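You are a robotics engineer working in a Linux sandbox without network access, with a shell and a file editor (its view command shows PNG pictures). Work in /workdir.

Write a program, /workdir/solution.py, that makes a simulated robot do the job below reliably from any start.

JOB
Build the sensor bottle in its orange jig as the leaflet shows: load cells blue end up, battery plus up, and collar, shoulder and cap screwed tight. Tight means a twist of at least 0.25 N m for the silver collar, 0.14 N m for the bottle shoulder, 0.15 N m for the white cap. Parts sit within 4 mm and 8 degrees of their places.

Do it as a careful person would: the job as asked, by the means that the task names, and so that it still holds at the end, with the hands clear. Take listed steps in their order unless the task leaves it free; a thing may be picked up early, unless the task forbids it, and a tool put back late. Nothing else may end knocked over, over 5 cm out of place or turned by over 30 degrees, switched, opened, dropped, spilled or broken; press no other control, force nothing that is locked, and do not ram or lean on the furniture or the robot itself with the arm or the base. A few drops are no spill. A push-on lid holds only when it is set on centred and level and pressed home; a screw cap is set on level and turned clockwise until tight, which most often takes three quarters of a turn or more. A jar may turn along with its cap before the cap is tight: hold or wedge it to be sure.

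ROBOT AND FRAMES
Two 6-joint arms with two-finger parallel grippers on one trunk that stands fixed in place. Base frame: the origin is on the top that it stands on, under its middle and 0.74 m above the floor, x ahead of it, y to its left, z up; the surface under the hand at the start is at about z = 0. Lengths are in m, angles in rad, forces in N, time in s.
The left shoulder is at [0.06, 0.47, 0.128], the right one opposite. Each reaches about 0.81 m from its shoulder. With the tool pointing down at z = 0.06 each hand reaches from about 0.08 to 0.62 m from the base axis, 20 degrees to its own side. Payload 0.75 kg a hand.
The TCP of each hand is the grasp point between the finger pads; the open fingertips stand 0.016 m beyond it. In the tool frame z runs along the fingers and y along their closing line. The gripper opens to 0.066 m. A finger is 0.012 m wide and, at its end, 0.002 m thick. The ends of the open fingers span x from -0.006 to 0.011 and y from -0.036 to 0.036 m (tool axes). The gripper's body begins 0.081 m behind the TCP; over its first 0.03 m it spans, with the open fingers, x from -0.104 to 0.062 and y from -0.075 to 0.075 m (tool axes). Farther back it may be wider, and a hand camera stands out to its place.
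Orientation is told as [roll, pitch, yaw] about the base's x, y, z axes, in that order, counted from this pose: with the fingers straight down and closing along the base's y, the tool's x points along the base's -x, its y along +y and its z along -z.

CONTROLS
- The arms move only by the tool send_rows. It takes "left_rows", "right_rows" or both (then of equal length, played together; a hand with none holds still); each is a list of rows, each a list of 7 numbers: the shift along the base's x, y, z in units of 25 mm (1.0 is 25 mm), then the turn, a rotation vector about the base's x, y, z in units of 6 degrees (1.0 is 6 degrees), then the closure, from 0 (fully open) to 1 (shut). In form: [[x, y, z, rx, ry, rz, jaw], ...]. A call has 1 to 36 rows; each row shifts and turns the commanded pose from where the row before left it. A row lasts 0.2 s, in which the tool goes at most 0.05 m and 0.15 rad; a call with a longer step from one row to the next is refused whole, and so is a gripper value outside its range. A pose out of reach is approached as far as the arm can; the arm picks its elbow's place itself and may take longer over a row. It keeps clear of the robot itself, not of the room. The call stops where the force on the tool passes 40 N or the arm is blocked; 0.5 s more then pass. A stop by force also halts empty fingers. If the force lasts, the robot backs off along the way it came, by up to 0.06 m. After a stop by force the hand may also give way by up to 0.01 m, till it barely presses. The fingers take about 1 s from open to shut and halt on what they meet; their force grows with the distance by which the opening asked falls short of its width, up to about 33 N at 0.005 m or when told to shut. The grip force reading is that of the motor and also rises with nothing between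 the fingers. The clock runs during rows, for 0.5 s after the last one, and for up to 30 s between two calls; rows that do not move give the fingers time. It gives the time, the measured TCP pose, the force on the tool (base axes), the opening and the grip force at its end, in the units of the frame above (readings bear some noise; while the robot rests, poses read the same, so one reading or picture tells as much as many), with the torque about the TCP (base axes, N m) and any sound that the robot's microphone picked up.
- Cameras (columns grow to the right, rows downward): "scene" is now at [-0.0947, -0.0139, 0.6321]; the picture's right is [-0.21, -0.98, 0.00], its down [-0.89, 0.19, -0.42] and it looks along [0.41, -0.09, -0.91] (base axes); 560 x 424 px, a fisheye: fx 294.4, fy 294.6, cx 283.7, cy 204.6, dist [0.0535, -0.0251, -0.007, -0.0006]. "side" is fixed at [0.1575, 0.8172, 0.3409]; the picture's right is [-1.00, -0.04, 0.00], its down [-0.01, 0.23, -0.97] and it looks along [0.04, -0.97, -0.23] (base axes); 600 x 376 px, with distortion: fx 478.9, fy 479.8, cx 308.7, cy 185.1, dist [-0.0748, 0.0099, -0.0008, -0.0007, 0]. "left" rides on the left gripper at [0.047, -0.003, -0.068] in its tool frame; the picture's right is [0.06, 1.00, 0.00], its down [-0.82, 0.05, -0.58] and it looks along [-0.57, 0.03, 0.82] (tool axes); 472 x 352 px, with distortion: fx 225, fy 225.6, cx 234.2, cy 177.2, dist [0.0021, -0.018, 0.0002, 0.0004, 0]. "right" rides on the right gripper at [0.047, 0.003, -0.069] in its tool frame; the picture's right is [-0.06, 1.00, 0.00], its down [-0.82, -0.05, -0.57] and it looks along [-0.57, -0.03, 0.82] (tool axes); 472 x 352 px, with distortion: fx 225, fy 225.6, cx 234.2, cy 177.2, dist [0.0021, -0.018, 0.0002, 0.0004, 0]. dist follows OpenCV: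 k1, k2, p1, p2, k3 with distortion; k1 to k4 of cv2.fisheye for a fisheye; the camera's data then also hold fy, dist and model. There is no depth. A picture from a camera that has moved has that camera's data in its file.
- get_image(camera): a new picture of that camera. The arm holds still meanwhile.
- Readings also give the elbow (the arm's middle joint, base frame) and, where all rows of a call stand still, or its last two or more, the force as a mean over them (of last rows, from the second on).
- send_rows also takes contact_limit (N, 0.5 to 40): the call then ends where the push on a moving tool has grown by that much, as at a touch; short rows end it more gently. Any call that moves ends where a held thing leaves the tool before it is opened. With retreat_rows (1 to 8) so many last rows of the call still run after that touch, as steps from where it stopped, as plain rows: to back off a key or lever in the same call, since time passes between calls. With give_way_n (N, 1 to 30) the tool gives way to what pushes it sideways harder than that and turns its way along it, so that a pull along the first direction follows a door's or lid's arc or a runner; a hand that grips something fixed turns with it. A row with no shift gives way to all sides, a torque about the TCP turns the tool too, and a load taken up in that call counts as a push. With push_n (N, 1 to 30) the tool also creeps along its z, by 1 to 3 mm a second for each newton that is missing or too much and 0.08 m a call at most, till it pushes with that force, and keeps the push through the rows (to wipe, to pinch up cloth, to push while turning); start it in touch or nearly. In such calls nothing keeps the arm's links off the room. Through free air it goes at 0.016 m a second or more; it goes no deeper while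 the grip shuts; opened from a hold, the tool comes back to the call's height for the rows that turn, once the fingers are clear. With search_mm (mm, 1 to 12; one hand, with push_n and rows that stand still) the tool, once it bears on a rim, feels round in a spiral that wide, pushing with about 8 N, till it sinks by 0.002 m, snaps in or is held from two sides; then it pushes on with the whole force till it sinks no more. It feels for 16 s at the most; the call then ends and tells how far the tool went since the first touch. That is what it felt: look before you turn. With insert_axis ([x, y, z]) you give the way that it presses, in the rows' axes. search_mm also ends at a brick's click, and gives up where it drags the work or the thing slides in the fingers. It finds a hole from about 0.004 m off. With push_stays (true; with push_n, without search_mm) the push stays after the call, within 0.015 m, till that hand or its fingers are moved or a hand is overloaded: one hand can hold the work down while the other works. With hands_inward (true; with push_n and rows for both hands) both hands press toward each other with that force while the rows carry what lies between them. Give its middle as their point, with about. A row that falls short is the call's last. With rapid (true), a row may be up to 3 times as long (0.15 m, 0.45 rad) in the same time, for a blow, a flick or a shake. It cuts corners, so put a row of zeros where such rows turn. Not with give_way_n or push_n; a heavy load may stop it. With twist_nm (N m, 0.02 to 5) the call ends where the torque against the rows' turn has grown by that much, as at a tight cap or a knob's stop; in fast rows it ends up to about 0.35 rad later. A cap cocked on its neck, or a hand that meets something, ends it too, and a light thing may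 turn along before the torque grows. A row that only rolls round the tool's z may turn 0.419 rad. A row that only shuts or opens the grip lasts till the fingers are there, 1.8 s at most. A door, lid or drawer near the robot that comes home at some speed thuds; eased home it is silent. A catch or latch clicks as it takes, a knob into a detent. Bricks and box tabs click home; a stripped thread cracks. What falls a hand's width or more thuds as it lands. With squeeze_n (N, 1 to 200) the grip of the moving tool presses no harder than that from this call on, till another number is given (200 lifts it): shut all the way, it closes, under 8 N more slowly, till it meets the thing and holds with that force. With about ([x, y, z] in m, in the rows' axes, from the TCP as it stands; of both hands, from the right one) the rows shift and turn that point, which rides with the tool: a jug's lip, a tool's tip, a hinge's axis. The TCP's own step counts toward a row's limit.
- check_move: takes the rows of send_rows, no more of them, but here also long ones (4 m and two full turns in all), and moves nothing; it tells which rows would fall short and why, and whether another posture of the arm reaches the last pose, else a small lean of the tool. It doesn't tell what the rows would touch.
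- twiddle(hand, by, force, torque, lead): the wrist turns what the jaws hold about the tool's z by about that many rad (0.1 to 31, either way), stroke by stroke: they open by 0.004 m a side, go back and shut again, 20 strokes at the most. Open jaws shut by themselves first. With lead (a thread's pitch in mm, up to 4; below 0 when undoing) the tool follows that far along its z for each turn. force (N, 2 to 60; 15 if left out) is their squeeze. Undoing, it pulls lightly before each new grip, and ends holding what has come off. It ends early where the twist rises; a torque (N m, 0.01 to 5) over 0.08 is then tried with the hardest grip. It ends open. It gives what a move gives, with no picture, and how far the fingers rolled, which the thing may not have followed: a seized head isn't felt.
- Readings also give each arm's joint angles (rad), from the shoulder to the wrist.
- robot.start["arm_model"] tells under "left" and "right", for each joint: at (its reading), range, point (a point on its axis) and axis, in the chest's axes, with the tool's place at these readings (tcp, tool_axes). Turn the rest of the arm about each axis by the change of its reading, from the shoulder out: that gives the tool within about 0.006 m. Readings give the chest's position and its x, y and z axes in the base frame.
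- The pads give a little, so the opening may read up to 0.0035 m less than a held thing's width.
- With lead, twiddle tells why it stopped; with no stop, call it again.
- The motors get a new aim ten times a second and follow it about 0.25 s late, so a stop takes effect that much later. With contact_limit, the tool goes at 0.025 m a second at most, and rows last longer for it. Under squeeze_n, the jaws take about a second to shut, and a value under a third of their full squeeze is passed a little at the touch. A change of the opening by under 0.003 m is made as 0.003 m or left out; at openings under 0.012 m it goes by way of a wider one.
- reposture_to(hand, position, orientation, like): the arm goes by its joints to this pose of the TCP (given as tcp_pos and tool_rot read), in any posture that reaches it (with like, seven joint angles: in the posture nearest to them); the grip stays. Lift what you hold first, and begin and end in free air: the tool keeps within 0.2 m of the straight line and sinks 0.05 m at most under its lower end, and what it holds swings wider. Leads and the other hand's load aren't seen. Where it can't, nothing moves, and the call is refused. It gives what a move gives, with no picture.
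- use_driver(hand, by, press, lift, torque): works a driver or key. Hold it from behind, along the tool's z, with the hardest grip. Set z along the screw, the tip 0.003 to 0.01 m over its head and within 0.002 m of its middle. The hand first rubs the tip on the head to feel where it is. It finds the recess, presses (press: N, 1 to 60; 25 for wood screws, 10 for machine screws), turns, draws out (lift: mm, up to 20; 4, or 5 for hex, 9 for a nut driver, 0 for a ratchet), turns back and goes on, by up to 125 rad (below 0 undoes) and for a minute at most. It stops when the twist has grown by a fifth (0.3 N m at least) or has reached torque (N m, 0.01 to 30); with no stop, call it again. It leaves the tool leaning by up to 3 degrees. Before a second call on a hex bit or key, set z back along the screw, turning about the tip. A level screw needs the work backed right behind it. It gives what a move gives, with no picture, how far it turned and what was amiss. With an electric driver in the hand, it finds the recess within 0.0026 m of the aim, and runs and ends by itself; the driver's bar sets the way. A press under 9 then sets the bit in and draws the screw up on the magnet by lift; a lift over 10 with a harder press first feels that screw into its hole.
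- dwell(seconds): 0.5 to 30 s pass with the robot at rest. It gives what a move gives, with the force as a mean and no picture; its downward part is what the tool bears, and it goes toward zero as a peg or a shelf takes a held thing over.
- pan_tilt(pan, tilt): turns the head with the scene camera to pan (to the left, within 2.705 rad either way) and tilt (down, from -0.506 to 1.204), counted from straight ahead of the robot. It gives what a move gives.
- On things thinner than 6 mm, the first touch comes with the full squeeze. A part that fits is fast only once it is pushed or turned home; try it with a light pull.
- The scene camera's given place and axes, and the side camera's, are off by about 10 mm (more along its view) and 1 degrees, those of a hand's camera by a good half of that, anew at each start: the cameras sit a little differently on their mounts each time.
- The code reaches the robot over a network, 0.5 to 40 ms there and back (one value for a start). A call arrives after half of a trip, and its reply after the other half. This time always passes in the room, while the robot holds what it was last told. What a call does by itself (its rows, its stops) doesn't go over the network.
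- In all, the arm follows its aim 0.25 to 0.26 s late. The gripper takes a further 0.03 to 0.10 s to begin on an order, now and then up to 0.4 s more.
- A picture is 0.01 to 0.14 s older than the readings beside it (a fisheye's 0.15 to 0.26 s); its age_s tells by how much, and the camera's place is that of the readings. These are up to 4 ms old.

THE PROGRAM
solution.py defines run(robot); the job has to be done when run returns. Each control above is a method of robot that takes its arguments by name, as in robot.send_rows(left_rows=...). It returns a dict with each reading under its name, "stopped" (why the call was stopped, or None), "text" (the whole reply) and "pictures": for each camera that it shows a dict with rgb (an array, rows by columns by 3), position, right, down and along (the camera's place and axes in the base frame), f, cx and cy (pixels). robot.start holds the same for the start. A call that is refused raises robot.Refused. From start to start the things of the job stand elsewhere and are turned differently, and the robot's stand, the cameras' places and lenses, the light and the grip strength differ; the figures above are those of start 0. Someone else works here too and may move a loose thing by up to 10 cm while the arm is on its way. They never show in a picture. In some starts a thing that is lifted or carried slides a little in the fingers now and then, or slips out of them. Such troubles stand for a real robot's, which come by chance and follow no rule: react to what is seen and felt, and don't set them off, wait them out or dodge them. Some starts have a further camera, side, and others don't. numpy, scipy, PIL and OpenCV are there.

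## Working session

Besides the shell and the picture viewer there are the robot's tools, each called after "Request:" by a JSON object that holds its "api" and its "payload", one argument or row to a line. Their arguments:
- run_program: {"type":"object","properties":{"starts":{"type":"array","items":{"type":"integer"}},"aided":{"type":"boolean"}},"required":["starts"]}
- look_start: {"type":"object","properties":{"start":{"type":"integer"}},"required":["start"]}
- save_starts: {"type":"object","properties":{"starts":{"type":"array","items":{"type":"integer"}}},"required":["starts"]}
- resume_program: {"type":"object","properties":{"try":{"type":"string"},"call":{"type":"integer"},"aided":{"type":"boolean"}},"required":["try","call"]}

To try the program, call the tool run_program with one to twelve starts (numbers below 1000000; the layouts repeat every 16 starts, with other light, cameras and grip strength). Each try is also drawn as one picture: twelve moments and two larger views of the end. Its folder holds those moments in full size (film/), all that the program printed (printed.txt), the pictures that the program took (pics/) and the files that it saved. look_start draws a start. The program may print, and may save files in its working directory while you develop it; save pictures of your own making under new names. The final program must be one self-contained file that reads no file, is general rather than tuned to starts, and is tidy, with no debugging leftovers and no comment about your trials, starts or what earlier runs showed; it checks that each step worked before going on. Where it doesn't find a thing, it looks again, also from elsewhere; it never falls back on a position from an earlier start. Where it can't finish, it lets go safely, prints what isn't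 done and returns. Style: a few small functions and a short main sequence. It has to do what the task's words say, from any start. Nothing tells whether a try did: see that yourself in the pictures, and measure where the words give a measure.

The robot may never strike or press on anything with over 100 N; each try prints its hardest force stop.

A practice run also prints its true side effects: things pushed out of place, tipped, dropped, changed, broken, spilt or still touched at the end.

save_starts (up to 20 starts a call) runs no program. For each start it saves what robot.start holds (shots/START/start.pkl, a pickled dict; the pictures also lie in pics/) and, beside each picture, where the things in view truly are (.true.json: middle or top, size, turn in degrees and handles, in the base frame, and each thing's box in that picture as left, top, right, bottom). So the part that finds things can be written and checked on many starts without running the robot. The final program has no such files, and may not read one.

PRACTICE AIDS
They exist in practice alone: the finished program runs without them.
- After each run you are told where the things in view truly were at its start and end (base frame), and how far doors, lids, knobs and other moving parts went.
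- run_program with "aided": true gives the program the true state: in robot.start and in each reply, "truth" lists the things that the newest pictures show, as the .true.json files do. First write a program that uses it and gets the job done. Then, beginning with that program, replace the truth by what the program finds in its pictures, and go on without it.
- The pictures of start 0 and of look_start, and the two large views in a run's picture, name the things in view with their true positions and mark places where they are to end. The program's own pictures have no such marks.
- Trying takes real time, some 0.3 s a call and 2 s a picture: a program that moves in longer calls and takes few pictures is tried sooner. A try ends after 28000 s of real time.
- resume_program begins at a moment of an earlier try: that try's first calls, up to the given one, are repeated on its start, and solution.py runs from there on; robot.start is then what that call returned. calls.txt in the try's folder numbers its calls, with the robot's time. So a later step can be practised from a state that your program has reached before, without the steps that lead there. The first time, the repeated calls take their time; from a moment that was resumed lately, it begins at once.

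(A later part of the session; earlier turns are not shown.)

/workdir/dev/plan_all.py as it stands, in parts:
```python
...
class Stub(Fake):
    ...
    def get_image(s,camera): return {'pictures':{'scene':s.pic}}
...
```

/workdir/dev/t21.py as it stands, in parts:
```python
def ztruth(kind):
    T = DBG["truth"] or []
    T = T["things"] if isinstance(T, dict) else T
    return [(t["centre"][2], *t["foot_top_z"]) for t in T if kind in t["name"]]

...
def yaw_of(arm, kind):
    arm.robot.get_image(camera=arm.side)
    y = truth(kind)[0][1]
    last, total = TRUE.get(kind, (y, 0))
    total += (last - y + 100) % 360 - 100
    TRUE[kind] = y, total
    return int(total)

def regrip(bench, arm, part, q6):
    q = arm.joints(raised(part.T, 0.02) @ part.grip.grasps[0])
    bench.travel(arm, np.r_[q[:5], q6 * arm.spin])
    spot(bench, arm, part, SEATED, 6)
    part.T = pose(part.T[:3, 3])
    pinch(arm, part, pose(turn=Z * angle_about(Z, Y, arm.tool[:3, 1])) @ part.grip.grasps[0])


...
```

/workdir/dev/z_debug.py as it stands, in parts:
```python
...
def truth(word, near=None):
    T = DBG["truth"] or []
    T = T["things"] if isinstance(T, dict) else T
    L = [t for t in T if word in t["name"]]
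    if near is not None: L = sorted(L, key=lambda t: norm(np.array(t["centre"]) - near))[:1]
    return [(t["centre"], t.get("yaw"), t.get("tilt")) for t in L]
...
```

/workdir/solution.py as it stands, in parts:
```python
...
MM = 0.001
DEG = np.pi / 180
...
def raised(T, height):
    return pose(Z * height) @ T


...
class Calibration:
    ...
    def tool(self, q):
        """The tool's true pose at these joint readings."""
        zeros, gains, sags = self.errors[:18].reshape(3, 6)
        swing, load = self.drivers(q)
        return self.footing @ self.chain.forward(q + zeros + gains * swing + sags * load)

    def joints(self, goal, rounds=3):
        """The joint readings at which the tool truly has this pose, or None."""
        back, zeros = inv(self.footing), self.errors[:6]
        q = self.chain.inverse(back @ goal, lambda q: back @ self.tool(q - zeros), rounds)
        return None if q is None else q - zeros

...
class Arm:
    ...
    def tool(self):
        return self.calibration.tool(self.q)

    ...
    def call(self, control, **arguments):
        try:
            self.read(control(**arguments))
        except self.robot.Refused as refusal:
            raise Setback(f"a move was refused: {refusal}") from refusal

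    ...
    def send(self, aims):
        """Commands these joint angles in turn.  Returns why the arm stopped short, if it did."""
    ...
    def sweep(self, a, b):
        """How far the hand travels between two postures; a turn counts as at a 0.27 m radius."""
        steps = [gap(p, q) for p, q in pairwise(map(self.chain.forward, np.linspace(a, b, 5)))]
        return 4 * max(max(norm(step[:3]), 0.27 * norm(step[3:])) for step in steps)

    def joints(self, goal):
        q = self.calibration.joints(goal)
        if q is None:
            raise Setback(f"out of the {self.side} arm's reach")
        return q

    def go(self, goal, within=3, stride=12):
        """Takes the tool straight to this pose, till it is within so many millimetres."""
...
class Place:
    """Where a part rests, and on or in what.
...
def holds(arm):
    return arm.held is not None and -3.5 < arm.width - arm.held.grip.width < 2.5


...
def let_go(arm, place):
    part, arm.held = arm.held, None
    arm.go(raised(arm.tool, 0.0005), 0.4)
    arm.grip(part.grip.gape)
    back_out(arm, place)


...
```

View /workdir/start0/pics/000_scene.png

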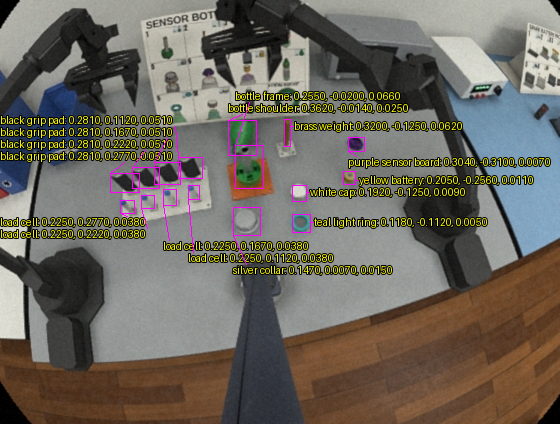

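```bash
cd /workdir; grep -n "checkpoint" runs/053_start107/log.txt; grep -n "SOUND\|STOPPED\|EXTRA" runs/0{60,61,68,69,70,73,77,78,80}_start107/log.txt | cut -c1-200 | head -40; ls runs/075_start107 runs/075_start107/ov 2>/dev/null | head -40; ls shots | head -30
```

```text
26:  32 === checkpoint calibrated real 65 s
75:  96 === checkpoint weight real 113 s
112: 147 === checkpoint cell real 161 s
147: 190 === checkpoint cell real 207 s
181: 238 === checkpoint cell real 252 s
224: 296 === checkpoint cell real 299 s
268: 352 === checkpoint pad real 364 s
325: 424 === checkpoint pad real 434 s
405: 511 === checkpoint pad real 510 s
445: 565 === checkpoint pad real 559 s
551: 902 === checkpoint collar real 1015 s
659:1019 === checkpoint board real 1144 s
711:1077 === checkpoint battery real 1204 s
876:1439 === checkpoint shoulder real 1713 s
921:1494 === checkpoint ring real 1774 s
1011:1746 === checkpoint cap real 2149 s
runs/060_start107/log.txt:107:1056 STOPPED send_rows stopped in row 1 (right hand): the held thing left the tool; the commanded pose is now the measured one
runs/060_start107/log.txt:108:1056 EXTRA send_rows stopped in row 1 (right hand) the held thing left the tool; the commanded pose is now the measured one
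runs/060_start107/log.txt:120:1152 STOPPED send_rows stopped in row 1 (right hand): the held thing left the tool; the commanded pose is now the measured one
runs/060_start107/log.txt:121:1152 EXTRA send_rows stopped in row 1 (right hand) the held thing left the tool; the commanded pose is now the measured one
runs/068_start107/log.txt:22: 586 STOPPED send_rows stopped in row 6 (right hand): the held thing left the tool; the commanded pose is now the measured one
runs/068_start107/log.txt:23: 586 EXTRA send_rows stopped in row 6 (right hand) the held thing left the tool; the commanded pose is now the measured one
runs/078_start107/log.txt:92: 767 EXTRA send_rows right_still pressing with 25
runs/078_start107/log.txt:93: 768 EXTRA send_rows right_still pressing with 25
runs/078_start107/log.txt:94: 770 EXTRA send_rows right_still pressing with 25
runs/078_start107/log.txt:95: 772 EXTRA send_rows right_still pressing with 25
runs/078_start107/log.txt:96: 774 EXTRA send_rows right_still pressing with 25
runs/078_start107/log.txt:97: 776 EXTRA send_rows right_still pressing with 25
runs/078_start107/log.txt:98: 778 EXTRA send_rows right_still pressing with 25
runs/078_start107/log.txt:99: 780 EXTRA send_rows right_still pressing with 25
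runs/078_start107/log.txt:100: 782 EXTRA send_rows right_still pressing with 25
runs/078_start107/log.txt:101: 784 EXTRA send_rows right_still pressing with 25
runs/078_start107/log.txt:102: 786 EXTRA send_rows right_still pressing with 25
runs/078_start107/log.txt:103: 788 EXTRA send_rows right_still pressing with 25
runs/078_start107/log.txt:104: 790 EXTRA send_rows right_still pressing with 25
runs/078_start107/log.txt:105: 792 EXTRA send_rows right_still pressing with 25
runs/078_start107/log.txt:106: 794 EXTRA send_rows right_still pressing with 25
runs/078_start107/log.txt:107: 796 EXTRA send_rows right_still pressing with 25
runs/078_start107/log.txt:108: 798 EXTRA send_rows right_still pressing with 25
runs/078_start107/log.txt:109: 800 EXTRA send_rows right_still pressing with 25
runs/078_start107/log.txt:110: 802 EXTRA send_rows right_still pressing with 25
runs/078_start107/log.txt:111: 804 EXTRA send_rows right_still pressing with 25
runs/078_start107/log.txt:112: 806 EXTRA send_rows right_still pressing with 25
runs/078_start107/log.txt:113: 808 EXTRA send_rows right_still pressing with 25
runs/078_start107/log.txt:114: 810 EXTRA send_rows right_still pressing with 25
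runs/078_start107/log.txt:115: 812 EXTRA send_rows right_still pressing with 25
runs/078_start107/log.txt:116: 814 EXTRA send_rows right_still pressing with 25
runs/078_start107/log.txt:117: 820 EXTRA send_rows right hand out of reach, approached as far as the arm can row 1 (row 1: the arm can't take that pose from this posture; short by 0.0 m and 0.07 rad)
runs/080_start107/log.txt:21: 521 EXTRA send_rows right_still pressing with 25
runs/080_start107/log.txt:22: 522 EXTRA send_rows right_still pressing with 25
runs/080_start107/log.txt:23: 524 EXTRA send_rows right_still pressing with 25
runs/080_start107/log.txt:24: 526 EXTRA send_rows right_still pressing with 25
runs/080_start107/log.txt:25: 528 EXTRA send_rows right_still pressing with 25
runs/080_start107/log.txt:26: 530 EXTRA send_rows right_still pressing with 25
runs/080_start107/log.txt:27: 532 EXTRA send_rows right_still pressing with 25
runs/080_start107/log.txt:28: 534 EXTRA send_rows right_still pressing with 25
runs/075_start107:
calls.txt
film
film.png
log.txt
ov
pics
printed.txt
side_a.png
side_b.png
solution.py

runs/075_start107/ov:
0570.jpg
0586.jpg
0606.jpg
0625.jpg
0648.jpg
0648battery.jpg
0648board.jpg
0648cap.jpg
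0648collar.jpg
0648ring.jpg
0648shoulder.jpg
0652.jpg
0657.jpg
0676.jpg
0681.jpg
0706.jpg
0714.jpg
0717.jpg
0754.jpg
0792.jpg
0837.jpg
0
1
10
11
12
13
14
15
2
3
4
5
6
7
8
9
```

```bash
cd /workdir; python - <<'E'
import json,glob
f=sorted(glob.glob('shots/0/pics/*scene*.true.json'))[0]
d=json.load(open(f))
L=d['things'] if isinstance(d,dict) else d
if isinstance(d,dict): print([k for k in d])
for t in L: print({k:v for k,v in t.items() if k!='box'})
E
```

```text
['time_s', 'things']
{'name': 'load cell', 'centre': [0.225, 0.277, 0.038], 'size': [0.008, 0.012, 0.064], 'yaw': 0.0, 'tilt': 0, 'foot_top_z': [0.006, 0.07]}
{'name': 'black grip pad', 'centre': [0.281, 0.277, 0.051], 'size': [0.011, 0.04, 0.09], 'yaw': 180.0, 'tilt': 3, 'foot_top_z': [0.006, 0.096]}
{'name': 'load cell', 'centre': [0.225, 0.222, 0.038], 'size': [0.008, 0.012, 0.064], 'yaw': 0.0, 'tilt': 0, 'foot_top_z': [0.006, 0.07]}
{'name': 'black grip pad', 'centre': [0.281, 0.222, 0.051], 'size': [0.011, 0.04, 0.09], 'yaw': 180.0, 'tilt': 3, 'foot_top_z': [0.006, 0.096]}
{'name': 'load cell', 'centre': [0.225, 0.167, 0.038], 'size': [0.008, 0.012, 0.064], 'yaw': 0.0, 'tilt': 0, 'foot_top_z': [0.006, 0.07]}
{'name': 'black grip pad', 'centre': [0.281, 0.167, 0.051], 'size': [0.011, 0.04, 0.09], 'yaw': 180.0, 'tilt': 3, 'foot_top_z': [0.006, 0.096]}
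{'name': 'load cell', 'centre': [0.225, 0.112, 0.038], 'size': [0.008, 0.012, 0.064], 'yaw': 0.0, 'tilt': 0, 'foot_top_z': [0.006, 0.07]}
{'name': 'black grip pad', 'centre': [0.281, 0.112, 0.051], 'size': [0.011, 0.04, 0.09], 'yaw': 180.0, 'tilt': 3, 'foot_top_z': [0.006, 0.096]}
{'name': 'brass weight', 'centre': [0.32, -0.125, 0.062], 'size': [0.014, 0.014, 0.111], 'yaw': -90.0, 'tilt': 0, 'foot_top_z': [0.006, 0.117]}
{'name': 'purple sensor board', 'centre': [0.304, -0.31, 0.007], 'size': [0.044, 0.044, 0.013], 'yaw': -175.0, 'tilt': 0, 'foot_top_z': [0.0, 0.013]}
{'name': 'yellow battery', 'centre': [0.205, -0.256, 0.011], 'size': [0.024, 0.024, 0.021], 'yaw': 74.0, 'tilt': 0, 'foot_top_z': [0.0, 0.021]}
{'name': 'teal light ring', 'centre': [0.118, -0.112, 0.005], 'size': [0.042, 0.042, 0.009], 'yaw': 55.0, 'tilt': 0, 'foot_top_z': [0.0, 0.009]}
{'name': 'silver collar', 'centre': [0.147, 0.007, 0.015], 'size': [0.062, 0.06, 0.029], 'yaw': 7.0, 'tilt': 0, 'foot_top_z': [0.0, 0.029]}
{'name': 'bottle shoulder', 'centre': [0.362, -0.014, 0.025], 'size': [0.062, 0.062, 0.079], 'yaw': 66.0, 'tilt': 109, 'foot_top_z': [-0.018, 0.069]}
{'name': 'white cap', 'centre': [0.192, -0.125, 0.009], 'size': [0.034, 0.033, 0.017], 'yaw': -129.0, 'tilt': 0, 'foot_top_z': [0.0, 0.017]}
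{'name': 'bottle frame', 'centre': [0.255, -0.02, 0.066], 'size': [0.062, 0.062, 0.12], 'yaw': -90.0, 'tilt': 0, 'foot_top_z': [0.006, 0.126]}
```

View /workdir/runs/075_start107/side_b.png

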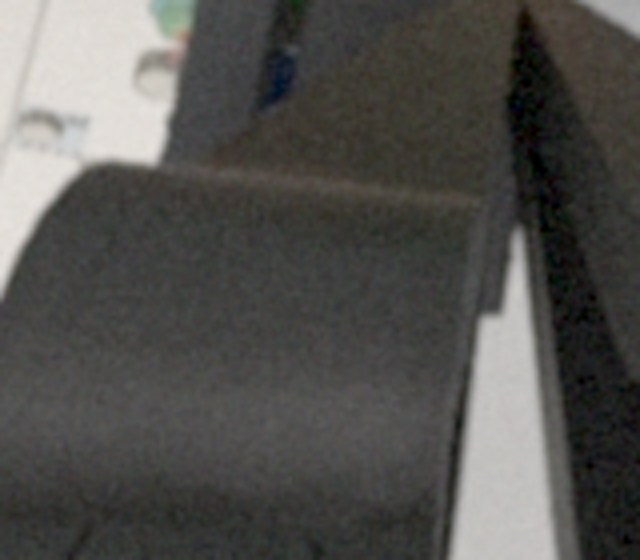

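```bash
cd /workdir; ls dev | head -100; ls dev/*.png dev/*/*.png 2>/dev/null | grep -i "leaf" ; sed -n 225,450p runs/053_start107/log.txt | grep -n -i "truth\|pad\|peck\|height" | cut -c1-220 | head -50
```

```text
a_base.py
b_vis.py
build.sh
c_shapes.py
crop.py
d_calib.py
dry.py
e_arm.py
ed.py
f_plan.py
finalize.py
g_grips.py
h_find.py
i_bench.py
j_steps.py
k_main.py
mont.py
off.py
old
ovs.py
plan_all.py
plan_cells.py
plan_early.py
show.sh
slides.py
stats.py
sum.sh
swivel.py
swivel2.py
swivel3.py
t0.py
t10.py
t11.py
t12.py
t13.py
t14.py
t15.py
t16.py
t17.py
t18.py
t19.py
t20.py
t21.py
t22.py
t4.py
t5.py
t6.py
t7.py
t8.py
t9.py
tC.py
tR.py
tS.py
tools.py
z_debug.py
1: 296 plan pad 1.28 left w8 t15 -> direct
2: 299 spot pad [[-3.   4.2 -0. ] mm [ 0.3  0.4 -0. ] deg] 0.87/144
3: 302 spot pad [[-0.4  0.   0.3] mm [-0.7  0.2 -0. ] deg] 0.82/148
14: 316 line_up frame [[-0.2  0.3 -0. ] mm [ 0.  -0.3 -0. ] deg] pad [[ 0.2 -0.9 -0.1] mm [-0.4 -0.1  1. ] deg] 0.66/160 0.89/138
15: 320 line_up frame [[-0.1  0.2  0. ] mm [-0.  -0.1 -0. ] deg] pad [[ 0.1 -0.3 -0.2] mm [-0.2 -0.1  0.1] deg] 0.60/147 0.81/122
39: 342 PECK pad height 5.8 [[ 0.  -0.1  5.8] mm [-0.1  0.   0. ] deg] [-0.2, -1.2, 2.9]
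40: 343 line_up frame [[-0.3  1.2  0.1] mm [ 0.2 -0.1  0.3] deg] pad [[0.  0.3 0.1] mm [0.2 0.  0.5] deg] 0.60/170 0.68/103
42: 352 spot pad [[ 0.5 -0.3 -0.8] mm [ 0.3 -0.5  0.5] deg] 0.73/115
43: 352 PLACED pad [[ 0.5 -0.3 -0.8] mm [ 0.3 -0.5  0.5] deg] [([0.281, -0.02, 0.072], 0.0, 0)] [([0.255, -0.02, 0.066], -91.0, 0)]
44: 352 === checkpoint pad real 364 s
45: 352 plan pad 1.25 right w8 t20 -> direct
46: 356 spot pad [[-1.9  1.6 -0.1] mm [ 0.7  0.5 -0.4] deg] 0.91/140
47: 361 spot pad [[ 0.1 -0.6  1. ] mm [-0.  -0.4  0.1] deg] 0.83/134
59: 378 line_up frame [[ 0.4 -1.1  0.1] mm [-0.1 -0.1 -0.3] deg] pad [[-0.8 -1.1 -1. ] mm [-0.2  0.4 -0.8] deg] 0.63/144 0.80/145
60: 381 line_up frame [[ 0.5 -0.9 -0. ] mm [ 0.2  0.2 -0.4] deg] pad [[ 0.5 -0.1 -0.3] mm [-0.  -0.4  0.1] deg] 0.82/104 0.70/159
79: 398 PECK pad height 14.8 [[-1.7  1.3 14.8] mm [ 1.1 -0.1  0.1] deg] [1.4, 2.9, 12.9]
80: 400 line_up frame [[ 0.2 -1.2  0.1] mm [-0.2  0.  -0.2] deg] pad [[ 1.4 -0.2 -0.3] mm [-0.1 -1.1  0.3] deg] 0.78/101 0.72/156
96: 414 PECK pad height 4.3 [[-0.7  0.3  4.3] mm [ 0.1 -0.2 -0.3] deg] [2.9, 2.5, 2.4]
97: 415 line_up frame [[ 0.1 -0.9  0.2] mm [-0.1 -0.   0. ] deg] pad [[-0.  -0.3 -0.4] mm [-0.2 -0.1  0.3] deg] 0.73/67 0.58/138
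99: 424 spot pad [[-0.2 -0.3  0.1] mm [-0.4  0.2  0.5] deg] 0.64/133
100: 424 PLACED pad [[-0.2 -0.3  0.1] mm [-0.4  0.2  0.5] deg] [([0.256, -0.045, 0.072], -90.0, 0)] [([0.255, -0.02, 0.066], -90.0, 0)]
101: 424 === checkpoint pad real 434 s
102: 424 plan pad 1.06 left w8 t15 -> direct
103: 428 spot pad [[-2.3 -0.3 -0.2] mm [-1.   0.2  0. ] deg] 0.87/133
104: 431 spot pad [[0.1 1.7 0.7] mm [ 1.3 -0.4  0.3] deg] 0.83/122
113: 442 line_up frame [[0.  0.7 0.3] mm [-0.2 -0.2  0.2] deg] pad [[-0.8 -0.2  0.3] mm [-0.   0.4  1. ] deg] 0.66/111 0.87/125
114: 444 line_up frame [[-0.3  0.4  0.3] mm [-0.1 -0.3  0.1] deg] pad [[0.2 0.  0.1] mm [ 0.1 -0.   0. ] deg] 0.59/73 0.71/120
125: 453 PECK pad height 14.6 [[-0.2 -1.7 14.6] mm [-1.2 -0.3  0. ] deg] [0.8, -1.9, 9.8]
126: 455 line_up frame [[-0.   0.6  0.4] mm [-0.1 -0.2  0.1] deg] pad [[ 1.6 -0.6  0.1] mm [-0.4 -1.1 -0.2] deg] 0.60/83 0.73/124
138: 465 PECK pad height 13.3 [[-1.4 -0.7 13.3] mm [-0.6 -0.2  0. ] deg] [-4.5, 7.4, 7.5]
139: 468 line_up frame [[-0.   0.5  0.2] mm [-0.  -0.3  0.2] deg] pad [[-0.6  0.4  0.1] mm [0.4 0.3 0.5] deg] 0.62/100 0.81/122
164: 491 PECK pad height 14.4 [[ 0.9 -1.  14.4] mm [-0.7 -0.3 -0.1] deg] [-2.6, 5.0, 12.6]
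165: 493 line_up frame [[-0.1  0.4  0.2] mm [-0.1 -0.2  0.1] deg] pad [[ 1.8 -0.4  0.1] mm [-0.3 -1.1 -0.5] deg] 0.65/93 0.73/131
176: 502 PECK pad height 4.7 [[-1.6  0.5  4.7] mm [ 0.4 -0.3 -0.2] deg] [4.5, -10.0, 1.1]
177: 503 line_up frame [[-0.1  0.4  0.3] mm [-0.  -0.3  0. ] deg] pad [[ 0.2 -0.1 -0. ] mm [-0.2 -0.2 -0.2] deg] 0.56/65 0.61/127
179: 511 spot pad [[-1.7 -0.1 -0.2] mm [-0.2  0.2 -4.3] deg] 0.54/103
180: 511 PLACED pad [[-1.7 -0.1 -0.2] mm [-0.2  0.2 -4.3] deg] [([0.255, 0.006, 0.072], 88.0, 0)] [([0.255, -0.02, 0.066], -90.0, 0)]
181: 511 === checkpoint pad real 510 s
182: 511 plan pad 0.85 left w8 t15 -> direct
183: 514 spot pad [[-1.9  0.4 -0.2] mm [-0.7  0.3 -0.3] deg] 0.95/134
184: 519 spot pad [[ 0.1  0.5 -0.1] mm [ 0.9 -0.3  0.5] deg] 0.92/140
190: 524 SETBACK the fingers do not get round the pad [([0.281, 0.167, 0.051], 180.0, 3)]
191: 528 spot pad [[-0.6  0.1 -0.5] mm [-0.7 -4.4  0.1] deg] 0.97/78
192: 528 plan pad 0.98 left w8 t20 -> direct
193: 531 spot pad [[-2.   0.5 -0.2] mm [-0.5 -4.2 -0.4] deg] 0.83/132
194: 533 spot pad [[ 0.2 -0.4 -0. ] mm [ 0.5 -0.2  0.6] deg] 0.89/149
202: 543 line_up frame [[ 0.8  1.5 -0. ] mm [ 0. -0.  0.] deg] pad [[-0.7  2.   0.1] mm [0.9 0.1 0.3] deg] 0.55/103 0.88/141
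203: 545 line_up frame [[0.3 0.9 0.2] mm [-0.1  0.3  0.2] deg] pad [[-0.   0.7  0.2] mm [ 0.3  0.1 -0.4] deg] 0.56/82 0.81/151
216: 556 PECK pad height 6.5 [[-0.  -0.3  6.5] mm [-0.4 -0.2  0.2] deg] [1.4, -5.6, 2.9]
217: 557 line_up frame [[0.2 1.5 0.5] mm [0.2 0.1 0. ] deg] pad [[-0.3 -0.1 -0. ] mm [-0.2  0.2 -0.2] deg] 0.67/88 0.72/145
```

```bash
cd /workdir; for f in runs/0{4,5,8}*/log.txt; do n=$(grep -ciE "stroke" $f); [ $n -gt 0 ] && echo "$f $n"; done | head -60; grep -iE "stroke" runs/081_*/log.txt | grep -i collar | cut -c1-420 | head -40
```

```text
runs/041_start6/log.txt 10
runs/042_start32/log.txt 10
runs/042_start40/log.txt 10
runs/043_start36/log.txt 10
runs/043_start37/log.txt 4
runs/043_start42/log.txt 10
runs/043_start44/log.txt 10
runs/043_start47/log.txt 10
runs/043_start51/log.txt 10
runs/045_start37/log.txt 10
runs/045_start49/log.txt 4
runs/045_start50/log.txt 11
runs/045_start55/log.txt 10
runs/045_start57/log.txt 11
runs/045_start59/log.txt 10
runs/045_start61/log.txt 10
runs/045_start62/log.txt 10
runs/046_start36/log.txt 4
runs/046_start49/log.txt 10
runs/046_start64/log.txt 10
runs/046_start65/log.txt 10
runs/046_start66/log.txt 10
runs/046_start67/log.txt 11
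runs/046_start69/log.txt 10
runs/046_start70/log.txt 10
runs/046_start72/log.txt 10
runs/046_start73/log.txt 13
runs/048_start36/log.txt 10
runs/048_start44/log.txt 10
runs/048_start50/log.txt 10
runs/048_start73/log.txt 10
runs/049_start75/log.txt 10
runs/049_start76/log.txt 10
runs/049_start77/log.txt 10
runs/049_start78/log.txt 10
runs/049_start79/log.txt 10
runs/049_start80/log.txt 10
runs/049_start81/log.txt 10
runs/049_start82/log.txt 10
runs/049_start83/log.txt 10
runs/049_start84/log.txt 10
runs/049_start85/log.txt 10
runs/053_start106/log.txt 10
runs/053_start107/log.txt 10
runs/059_start107/log.txt 4
runs/081_start36/log.txt 21
runs/081_start75/log.txt 19
runs/081_start83/log.txt 19
runs/081_start85/log.txt 20
runs/082_start107/log.txt 2
runs/081_start36/log.txt: 654 stroke collar 0.876 12 14 10 11 13 15 10 13 14 9 10 12 8 8 12 13 10 11 10 11 11 9 10 14 11 10 10 12 13 12 12 11 13
runs/081_start36/log.txt: 706 stroke collar 1.753 10 13 14 14 13 11 16 10 10 15 10 13 12 9 11 10 14 14 14 13 10 12 12 12 8 11 13 14 10 11 12 15 14
runs/081_start36/log.txt: 762 stroke collar 2.630 12 15 15 13 13 10 12 15 12 13 11 15 12 11 14 12 13 12 11 9 13 12 16 8 10 16 14 9 12 10 13 16 13
runs/081_start36/log.txt: 817 stroke collar 3.070 12 13 11 13 14 11 12 11 15 12 16 11 9 11 7 11 12 13 11 9 11 12 17 23 24 28 32 28 44 59
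runs/081_start36/log.txt: 851 stroke collar 3.190 43 21 28 9 16 17 19 13 16 25 45 35 42 27 57
runs/081_start36/log.txt: 887 stroke collar 3.360 12 20 15 17 16 20 20 17 22 17 23 22 22 17 23 54 43 34 27 51 83
runs/081_start36/log.txt: 907 stroke collar 3.389 36 25 54 74
runs/081_start36/log.txt: 950 stroke collar 3.410 20 25 72
runs/081_start36/log.txt: 969 stroke collar 3.439 31 26 54 73
runs/081_start75/log.txt: 729 stroke collar 0.877 7 8 9 11 13 13 14 13 9 8 11 15 8 12 12 10 10 11 13 12 10 12 9 14 16 14 15 13 9 15 12 9 14
runs/081_start75/log.txt: 781 stroke collar 1.753 10 10 12 14 15 16 6 12 10 11 13 12 12 14 7 12 12 14 9 13 9 12 13 8 10 8 13 12 13 8 11 8 18
runs/081_start75/log.txt: 831 stroke collar 2.645 10 8 11 14 12 12 8 9 13 9 13 12 8 12 15 15 15 14 14 12 12 12 18 16 15 14 14 13 13 17 12 10 11 10 9
runs/081_start75/log.txt: 882 stroke collar 3.066 13 13 13 10 10 16 9 8 11 13 12 15 9 12 15 10 11 11 11 14 11 12 12 12 11 25 27 30 51 74
runs/081_start75/log.txt: 900 stroke collar 3.087 28 28 80
runs/081_start75/log.txt: 941 stroke collar 3.100 18 74
runs/081_start75/log.txt: 958 stroke collar 3.113 24 61
runs/081_start83/log.txt: 597 stroke collar 0.893 14 13 14 10 9 15 17 13 14 13 10 12 18 13 15 15 18 14 13 11 14 12 15 16 12 12 17 17 18 14 14 12 12 13 15
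runs/081_start83/log.txt: 650 stroke collar 1.769 10 14 10 12 9 13 11 13 12 15 14 18 12 14 13 11 8 13 12 15 12 11 14 15 10 15 16 14 16 16 12 9 13
runs/081_start83/log.txt: 704 stroke collar 2.653 17 14 11 13 13 13 15 19 12 12 12 14 10 16 15 11 9 11 15 8 12 12 17 18 16 16 15 14 13 13 11 12 15 13
runs/081_start83/log.txt: 786 stroke collar 3.325 15 13 11 13 14 14 16 11 12 12 13 14 16 13 11 15 14 9 9 12 15 20 16 15 22 24 27 27 31 37 15 16 14 13 12 18 19 22 19 19 15 16 18 18 18 18 21 15 20 27 21 20 20 21 32 31 21 25 34 63
runs/081_start83/log.txt: 803 stroke collar 3.328 69
runs/081_start83/log.txt: 847 stroke collar 3.340 33 89
runs/081_start83/log.txt: 867 stroke collar 3.344 72
runs/081_start85/log.txt: 639 stroke collar 0.884 11 15 13 10 15 13 12 13 15 9 14 10 12 13 12 14 10 10 14 12 17 13 13 15 13 14 11 13 14 11 13 14 13 13
runs/081_start85/log.txt: 694 stroke collar 1.760 13 13 10 11 11 15 16 9 13 13 12 12 9 12 10 10 10 15 13 11 7 10 16 10 15 14 13 13 8 17 13 12 11
runs/081_start85/log.txt: 745 stroke collar 2.637 11 17 13 12 14 14 14 14 11 12 12 15 12 16 13 11 15 15 16 12 15 18 13 15 16 13 16 9 9 12 10 13 11
runs/081_start85/log.txt: 794 stroke collar 3.067 11 18 11 10 12 12 14 14 11 15 14 11 9 13 12 15 10 11 13 13 14 12 11 13 23 31 19 24 44 53 61
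runs/081_start85/log.txt: 848 stroke collar 3.336 26 28 40 16 31 28 15 15 15 16 16 16 15 11 15 13 19 19 16 19 18 20 20 21 19 28 30 20 20 22 21 18 76
runs/081_start85/log.txt: 867 stroke collar 3.341 64
runs/081_start85/log.txt: 928 stroke collar 3.394 19 18 21 21 20 42 73
runs/081_start85/log.txt: 947 stroke collar 3.399 62
```

```bash
cd /workdir; head -n -3 runs/078_start107/solution.py > dev/old/base078.py; tail -5 dev/old/base078.py; cat > dev/tP.py <<'E'
STATE="/workdir/runs/078_start107/state_755.pkl"; KIND="collar"; NEAR={'collar': (-20.0, 1034.0)}
def zs():
    return "c%s f%s p%s" % (tuple(int(v*1000+.5) for v in ztruth("collar")[0]), [int(z[0]*1000+.5) for z in ztruth("frame")], [(int(z[1]*1000+.5), int(z[2]*1000+.5)) for z in ztruth("pad")])
def pull(bench, arm, part, steps=4):
    regrip(bench, arm, part, 0)
    start = arm.tool
    out = []
    for k in range(steps):
        arm.send([arm.lead + arm.joints(raised(arm.tool, 4 * MM))])
        yaw_of(arm, KIND)
        arm.robot.get_image(camera="scene")
        out.append("%.1fmm %.0fN %s" % ((arm.tool[2, 3] - start[2, 3]) / MM, arm.reply[arm.side + "_force"][2], zs()))
        if arm.tool[2, 3] - start[2, 3] > 3.5 * MM: break
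    print("pull", *out, sep="\n   ")
    arm.go(start, 0.5)
    let_go(arm, Place(part.T, 0))
    print("   after", yaw_of(arm, KIND), zs())
def plan(bench, arm, part):
    pull(bench, arm, part)
    sweep(bench, arm, part, 1130, 5, 4, 0.6, 6)
    print("free", yaw_of(arm, KIND), zs())
    pull(bench, arm, part)
    for goal in (950, 700):
        sweep(bench, arm, part, goal, 15, 0, 0.6, 6)
        print("free", yaw_of(arm, KIND), zs())
    pull(bench, arm, part)
E
cat dev/old/base078.py dev/tP.py > solution.py; python -m py_compile solution.py; grep -n "def ztruth" -A4 solution.py
```

```text
    arm = [a for a in bench.arms if not bench.parked(a)][0]
    if not NEAR:
        sweep(bench, arm, part, 1020, 20)
        checkpoint(bench, "near"); print(arm.side, "checkpoint", DBG["calls"], TRUE)
    plan(bench, arm, part)
1761:def ztruth(kind):
1762-    T = DBG["truth"] or []
1763-    T = T["things"] if isinstance(T, dict) else T
1764-    return [(t["centre"][2], *t["foot_top_z"]) for t in T if kind in t["name"]]
1765-
```

Request:
{"api": "resume_program", "payload": {
  "try": "078_start107",
  "call": 755,
  "aided": true
}}

```text
start 107: the program ran to its end; ended at 1062 s after 302 calls; force stops 0; side effects: none; picture: runs/088_start107/film.png
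truly, at the start (base frame, m): load cell middle [0.225, 0.277, 0.038], turned 0.0 degrees; black grip pad middle [0.281, 0.277, 0.051], turned 180.0 degrees; load cell middle [0.225, 0.222, 0.038], turned 0.0 degrees; black grip pad middle [0.281, 0.222, 0.051], turned 180.0 degrees; load cell middle [0.225, 0.167, 0.038], turned 0.0 degrees; black grip pad middle [0.281, 0.167, 0.051], turned 180.0 degrees; load cell middle [0.225, 0.112, 0.038], turned 0.0 degrees; black grip pad middle [0.281, 0.112, 0.051], turned 180.0 degrees; brass weight middle [0.32, -0.125, 0.062], turned -90.0 degrees; purple sensor board middle [0.329, -0.352, 0.007], turned -30.0 degrees; yellow battery middle [0.419, -0.192, 0.011], turned -85.0 degrees; teal light ring middle [0.308, -0.27, 0.005], turned 10.0 degrees; silver collar middle [0.389, -0.056, 0.015], turned -80.0 degrees; bottle shoulder middle [0.154, -0.055, 0.025], turned 12.0 degrees; white cap middle [0.233, -0.416, 0.009], turned -82.0 degrees; bottle frame middle [0.255, -0.02, 0.066], turned -90.0 degrees
truly, at the end (base frame, m): load cell middle [0.239, -0.02, 0.058], turned -179.0 degrees; black grip pad middle [0.281, -0.02, 0.072], turned 0.0 degrees; load cell middle [0.272, -0.02, 0.058], turned 1.0 degrees; black grip pad middle [0.255, 0.006, 0.072], turned 91.0 degrees; load cell middle [0.255, -0.004, 0.058], turned -89.0 degrees; black grip pad middle [0.23, -0.02, 0.072], turned -179.0 degrees; load cell middle [0.255, -0.037, 0.058], turned 91.0 degrees; black grip pad middle [0.255, -0.045, 0.072], turned -89.0 degrees; brass weight middle [0.255, -0.02, 0.082], turned -77.0 degrees; purple sensor board middle [0.329, -0.352, 0.007], turned -30.0 degrees; yellow battery middle [0.419, -0.192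, 0.011], turned -85.0 degrees; teal light ring middle [0.308, -0.27, 0.005], turned 10.0 degrees; silver collar middle [0.255, -0.02, 0.134], turned -36.0 degrees; bottle shoulder middle [0.154, -0.055, 0.025], turned 12.0 degrees; white cap middle [0.233, -0.416, 0.009], turned -82.0 degrees; bottle frame middle [0.255, -0.02, 0.066], turned -89.0 degrees
truly, parts that move: oscilloscope scale knob turns from 0 (shut) to 270 (open) degrees: 0 at the start, 0 to 0 on the way, 0 at the end
pull
   0.0mm -1N c(132, 117, 146) f[66] p[(27, 117), (27, 117), (27, 117), (27, 117)]
   0.4mm -6N c(132, 117, 147) f[66] p[(27, 118), (28, 118), (27, 118), (27, 117)]
   0.9mm -8N c(133, 117, 148) f[67] p[(28, 119), (28, 119), (27, 118), (27, 117)]
   4.3mm -9N c(136, 120, 152) f[70] p[(31, 122), (32, 123), (30, 122), (30, 121)]
   after 1032 c(132, 117, 146) f[66] p[(27, 117), (27, 117), (27, 117), (27, 117)]
to 1130 press 4 : 12/1037 9/1042 13/1047 10/1052 12/1057 13/1062 15/1067 14/1072 14/1077 14/1082 14/1087 44/1091 33/1096 73/1098 | 9/1098 36/1101 32/1105 17/1110 12/1115 12/1120 18/1125 16/1130 | [(0.131, 0.117, 0.146)]
free 1130 c(131, 117, 146) f[66] p[(27, 117), (27, 117), (27, 117), (27, 117)]
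pull
   0.0mm -2N c(131, 117, 146) f[66] p[(27, 117), (27, 117), (27, 117), (27, 117)]
   0.7mm -5N c(132, 116, 147) f[67] p[(27, 118), (28, 118), (27, 118), (27, 117)]
   1.6mm -8N c(133, 117, 149) f[68] p[(28, 120), (29, 120), (28, 119), (27, 118)]
   5.6mm -9N c(137, 121, 153) f[72] p[(32, 123), (33, 124), (31, 123), (31, 122)]
   after 1128 c(131, 117, 146) f[66] p[(27, 117), (27, 117), (27, 117), (27, 117)]
to 950 press 0 : 69/1128 | 57/1127 26/1118 25/1105 17/1094 12/1080 11/1065 13/1050 15/1035 10/1020 13/1005 10/990 11/975 10/960 8/945 | [(0.133, 0.117, 0.15)]
free 945 c(132, 118, 147) f[66] p[(27, 117), (27, 117), (27, 117), (27, 117)]
to 700 press 0 : 12/930 13/916 9/900 14/885 11/870 10/855 10/840 11/825 15/810 14/795 14/780 13/765 13/750 11/735 13/720 7/705 13/690 | [(0.134, 0.119, 0.149)]
free 690 c(134, 119, 148) f[66] p[(27, 117), (27, 117), (27, 117), (27, 117)]
pull
   0.2mm -4N c(134, 119, 149) f[66] p[(27, 117), (27, 117), (27, 117), (27, 117)]
   0.4mm -10N c(134, 119, 150) f[67] p[(27, 118), (28, 118), (27, 118), (27, 117)]
   4.5mm -8N c(138, 123, 154) f[71] p[(31, 122), (32, 122), (31, 122), (31, 121)]
   after 690 c(134, 119, 148) f[66] p[(27, 117), (27, 117), (27, 117), (27, 117)]
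```

```bash
cd /workdir; cp dev/old/final_v3.py solution.py; for f in runs/04*/log.txt runs/053*/log.txt; do echo "$(echo $f | cut -d/ -f2) $(grep -iE 'stroke' $f | grep -i collar | sed -n '4,9p' | cut -c1-260 | tr '\n' '|')"; done | grep stroke | head -60; grep -iE "stroke" runs/081_start85/log.txt | grep -v collar | cut -c1-300
```

```text
041_start6  805 stroke collar [12 15  9 17 15 10 13 12 13 14 12 13 16 12 20 26 44 62 89] [253.1 -70.1 116.7] [252.2 -70.6 143.8]|
042_start32  726 stroke collar [14 10 11 10 15 13 10 11 11 13 13  9 11 10 35 17 55 43 38 21 29 32 28 62] [254.  -19.5 117.8] [253.7 -18.  142.3]|
042_start40  762 stroke collar [13 16 16 15 15 14 11 13 14 17 16 13 16 13 23 20 19 61] [302.3 -70.1 118.3] [301.4 -71.2 145.6]|
043_start36 1139 stroke collar [13 14  9 11 11 14 12 10 11 12 14 10 13 12 31 41 53 68] [320.6 -84.1 117.7] [319.1 -85.7 145.5]|
043_start37  796 stroke collar [11 11  9 13 12 14 13 10 13  9 15 14 11  9 12 26 39 37 21 24 49 53] [252.7 -70.5 117.5] [252.9 -70.8 144.3]|
043_start42  801 stroke collar [15 13 11 14  8 15 14 15 14 11 10 17 15 15 36 46 53 46 32 33 58 70] [303.2  30.9 117.7] [303.2  31.6 145.6]|
043_start44  758 stroke collar [ 8 11 15  8  8 10 10 11  4  8 13 13  7 13 15 42 51 55] [251.5  29.2 117.7] [250.8  31.6 145.5]|
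043_start47  705 stroke collar [12 15 16 10 12 16 14 16 15 13 12  9 13 39 47 44 36 24 46 48 59] [203.5  28.6 117.7] [203.2  26.3 145.7]|
043_start51  860 stroke collar [14 15 12 11 13 14 14 10 15 13 13 12 15 20 23 38 28 38 31 71] [ 302.6 -120.1  117.3] [ 301.4 -120.2  144.1]|
045_start37  751 stroke collar [15 12 16  6 12 10 11 17 10 12 13 11 11 14 27 39 33 21 38 52 49] [252.7 -69.9 117.6] [252.2 -72.6 144.6]|
045_start49  741 stroke collar [15 16 13 14 12 13 15 14 13 15 13 12 14 13 17 33 45 56 67] [252.7 -20.9 117.7] [250.  -22.2 145.4]|
045_start50  789 stroke collar [12 12 14 10 14 10 13 16 14 16 18 14 17 18 45 47 55 66] [251.7  85.7 116.9] [251.2  86.8 145.1]|
045_start55  733 stroke collar [13 14 14 13 16 13 14 16 16 14 13 16 16 16 13 25 30 11 51 65] [253.3 -20.8 117.8] [252.6 -21.7 144. ]|
045_start57  777 stroke collar [13 13 14 15 10 17 15 18 18 18 14 17 11 16 27 18 64] [203.9 -20.6 118.1] [203.1 -21.2 142.8]|
045_start59  735 stroke collar [13  9 13 11 11  9 11 17 11 15  9  9 13 11 13 27 36 47 55] [253.6 -20.3 119.5] [252.8 -22.  148.3]|
045_start61  747 stroke collar [15 17 14 11 15 12 13 12 17 17 18 17 17 11 19 15 29 22 31 38 30 70] [253.2 -18.5 117.8] [253.3 -15.3 144.3]|
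045_start62  730 stroke collar [ 9 15 15  9 12 15 13 12 11 14 12 11 11 11 16 20 29 65] [154.  -19.3 118.1] [154.7 -17.  144.6]|
046_start36  812 stroke collar [10 15 12 12 12 12 12 11 11 11 12 14 11  7 27 39 42 57 73] [321.1 -84.2 117.9] [320.7 -86.9 146. ]|
046_start49  802 stroke collar [16 15 17 17 12 11 17 16 15 14 10 12 13 15 15 22 30 30 33 56 64] [253.3 -20.7 117.4] [249.8 -22.7 146.5]|
046_start64  712 stroke collar [13 11 14 10  9 11  9 12 15 11 16 15 15 10 13 48 51] [252.9 -20.1 118.2] [251.6 -21.2 146.3]|
046_start65  718 stroke collar [14 15 16 12 14 14 15 14 16 19 15 18 12 15 33 41 25 41 48 59] [252.8 -21.1 118.4] [252.4 -22.2 145.9]|
046_start66  739 stroke collar [15 14 15 15 12 19 17 14 15 16 13 18 14 14 24 21 37 49 56] [253.2  80.4 117.9] [253.3  81.5 146. ]|
046_start67  819 stroke collar [14 14 15 13 11 14 16 12 15 14 17 19 14 11 15 10 10 12 12 15 10  8  9 11 10 11 16 15 12 14 13 16  9 14 11] [ 302.4 -120.3  118.5] [ 301.4 -120.9  145.1]| 860 stroke collar [18 13 13 15 11 13 16 13 12 17 11 17 13 15 15 16 39 38 20 43 50 62] [ 302.9 -119.9  117.2] [ 301.5 -121.   143.6]|
046_start69  835 stroke collar [10 16 15 17 11 15 16 10 15 13 14 14 12 12 19 25 33 38 51 44 39 22 46 54] [253.9 -70.5 117.5] [252.7 -71.5 144. ]|
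046_start70  785 stroke collar [14 11 13 14 15 11 17 12 16 12 19 17 15 16 14 17 34 56 53] [254.1 -70.1 117.6] [251.1 -72.4 145.4]|
046_start72  746 stroke collar [12 11 14 16 15 16 16 12 14 12 15 14 13 14 20 20 16 80] [302.6 -70.3 117.5] [302.7 -70.6 145.4]|
046_start73  785 stroke collar [13 12 10 14 17 16 15 10 16 13 12 16 15 18 31 39 53 61] [203.  -20.4 117.2] [203.4 -21.4 145.7]|
048_start36  788 stroke collar [11 10 14 10 15 11 13 15 11 13 12 16 11 13 25 20 28 32 27 33 42 39 15 18 15 19 17 11 13 24 21 23 21 21 23 27 23 36 45 56] [302.7 -70.1 117.7] [303.4 -72.3 144. ]|
048_start44 1191 stroke collar [16 15  6 13 12 10 13 13 12 11 11  9 14 14 20 24  6 49 36 62] [253.5  30.4 117.9] [252.3  32.8 145.1]|
048_start50  746 stroke collar [ 8 10 13 12 10  8 12 14 14  9 14 15 11 15 15 35 20 32 39 40 38 39 40 22 15 17 13 22 20 22 20 13 21 19 13 18 73] [253.7  80.6 117.1] [255.4  81.6 141.5]|
048_start73  725 stroke collar [13 11 15 12 17 14 13 17 17 16 15 19 17 12 13 23 33 41 53 63] [202.8 -20.6 117. ] [201.  -21.9 145. ]|
049_start75  754 stroke collar [15 11 12 10 12 11 11 13 13 12 15 12  9 13 24 31 44 55 70] [252.8 -20.6 118.7] [251.2 -21.7 147.1]|
049_start76  754 stroke collar [ 7 10 12 11 11 12  7 15 14  7 12 13  7 14 23 31 43 25 63] [253.   30.3 117.6] [252.6  33.3 144.3]|
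049_start77  728 stroke collar [14 15 17 12 12 17 18 14 14 15 13 11 13 12 13 16 13 14 15 14 13 13 16 16 12 16 13 45 52 60] [253.7 -19.  118.2] [254.5 -17.8 146.5]|
049_start78  735 stroke collar [12 12 12 13 11  9 11 13 12 12 11 15 13 12 17 22 36 34 60] [154.  -19.2 117.4] [154.4 -16.9 145.7]|
049_start79  779 stroke collar [12 16 10 14 15 13 13 14 12 16 11 14 11 15 15 11 28 37 45 52 60] [203.5  29.9 117.5] [203.   29.9 144.8]|
049_start80  724 stroke collar [12 12 14  8 10 12 10 12 13 16 11 13 12 10 24 20 30 40 45 54] [252.4 -20.9 117.3] [251.1 -21.9 145.5]|
049_start81  716 stroke collar [17 16 15 17 15 16 15 14 12 18 16 14 12 13 13 18 17 18 41 29 25 22 71] [253.  -21.1 117.6] [252.2 -22.5 145.7]|
049_start82  757 stroke collar [13 13 10 17 12 16 13 15 12 17 14 12 11 17 22 19 53 41 56 57] [253.6  80.5 117.4] [253.1  81.1 143.7]|
049_start83  833 stroke collar [13 10 14 14 15 13 14 12 19 17 13 11 14  9 11 19 16 28 29 29 33 24 14 16 25 19 21 15 18 25 29 21 25 18 28 21 74] [ 302.8 -119.8  117.5] [ 302.8 -121.   144.6]|
049_start84  797 stroke collar [17 14 11 13 10 11 18 15 12 12 11  9 10  8  9 17 21 26 24 30 38 34 34 22 14 14 18 13 19 17 15 19 14 17 14 21 21 18 17 70] [303.1 -70.1 117.6] [303.6 -71.2 143. ]|
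049_start85  783 stroke collar [ 9 12 11  9 15 13 14 13 11 11 12 17 11 12 13 15 30 23 18 17 16 12 10 14 18 23 21 14 19 19 14 18 68] [253.4 -70.  119.7] [250.9 -69.  145.1]|
053_start106  709 stroke collar [14 10 10 17 15 16 13 15 13 14 14 13 15 13 32 45 64] [302.9  30.9 117.8] [303.2  32.6 144.9]|
053_start107  808 stroke collar [13 10 13 10 11 14 10  9 10 12 12 11 13 15 15 33 45 55] [253.  -21.1 119.1] [251.6 -21.3 146.3]|
1225 stroke shoulder 0.893 15 14 12 12 11 15 15 17 14 8 11 11 12 14 8 10 9 17 14 15 14 12 14 12 14 16 16 11 14 13 16 10 8 15 12
1276 stroke shoulder 1.779 11 10 10 20 13 10 15 7 14 11 9 12 13 13 14 10 14 9 14 15 10 12 11 11 12 11 14 15 14 13 11 13 11 11
1313 stroke shoulder 1.995 16 13 14 10 15 12 8 15 14 17 21 24 30 33 34 37 37
1331 stroke shoulder 2.009 42 36
1382 stroke shoulder 2.047 25 33 35 32 55
1398 stroke shoulder 2.061 45 42
1571 stroke cap 0.885 10 11 9 13 12 11 13 10 10 10 12 14 11 14 16 14 10 14 12 12 13 17 15 13 8 12 14 11 13 9 13 12 10 13
1623 stroke cap 1.769 9 9 14 12 11 12 11 12 12 12 12 13 13 12 14 11 13 12 12 17 7 9 14 14 10 9 14 12 10 13 9 7 11 9
1662 stroke cap 2.031 11 12 9 6 11 9 9 11 13 9 11 10 13 9 9 16 22 30 36 37
1678 stroke cap 2.036 48
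1726 stroke cap 2.083 20 34 28 32 34 36
1742 stroke cap 2.088 48
```

```bash
cd /workdir; cat > dev/tP.py <<'E'
STATE="/workdir/runs/078_start107/state_755.pkl"; KIND="collar"; NEAR={'collar': (-20.0, 1034.0)}
def zs():
    return "c%s f%s p%s w%s" % (tuple(int(v*1000+.5) for v in ztruth("collar")[0]), [int(z[0]*1000+.5) for z in ztruth("frame")], [tuple(int(v*1000+.5) for v in z) for z in ztruth("pad")], [(t[1]) for t in truth("weight")])
def free(arm):
    total = yaw_of(arm, KIND); arm.robot.get_image(camera="scene")
    print("   free", total, zs(), [t[1:] for t in truth("pad")])
def scan(bench, arm, part, legs):
    regrip(bench, arm, part, -1.2)
    rows = lambda r: {arm.side + "_rows": r}
    total = yaw_of(arm, KIND)
    for goal, push, step in legs:
        way, out, base = np.sign(goal - total), [], None
        arm.call(arm.robot.send_rows, **rows([[0, 0, 0, 0, 0, 0, 1]] * 6), push_n=push, push_stays=True)
        base = total - arm.spin * arm.q[5] / DEG
        for i in range(45):
            arm.call(arm.robot.send_rows, **rows([[0, 0, 0, 0, 0, -way * step / 6, 1], [0, 0, 0, 0, 0, 0, 1]]), push_n=push, push_stays=True)
            guess = base + arm.spin * arm.q[5] / DEG
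            tw = arm.twist * way
            if i % 4 == 3 or tw > 0.45 or way * (guess - goal) >= 0:
                total = yaw_of(arm, KIND); base = total - arm.spin * arm.q[5] / DEG
                out.append("%d/%d" % (tw * 100, total))
                if way * (total - goal) >= 0: break
            else:
                out.append("%d" % (tw * 100))
            if tw > 0.7 or not holds(arm) or abs(arm.q[5]) > 2.7: break
        total = yaw_of(arm, KIND)
        print("to", goal, "push", push, "F%.0f" % arm.reply[arm.side + "_force"][2], ":", *out, zs())
    arm.lead = np.zeros(6)
    let_go(arm, Place(part.T, 0))
    free(arm)
def plan(bench, arm, part):
    scan(bench, arm, part, [(1120, 10, 3), (1035, 10, 4), (1120, 25, 4), (1035, 25, 4)])
    scan(bench, arm, part, [(1150, 3, 3)])
    scan(bench, arm, part, [(1215, 25, 4)])
E
cat dev/old/base078.py dev/tP.py > solution.py; python -m py_compile solution.py
```

```text
(no output)
```

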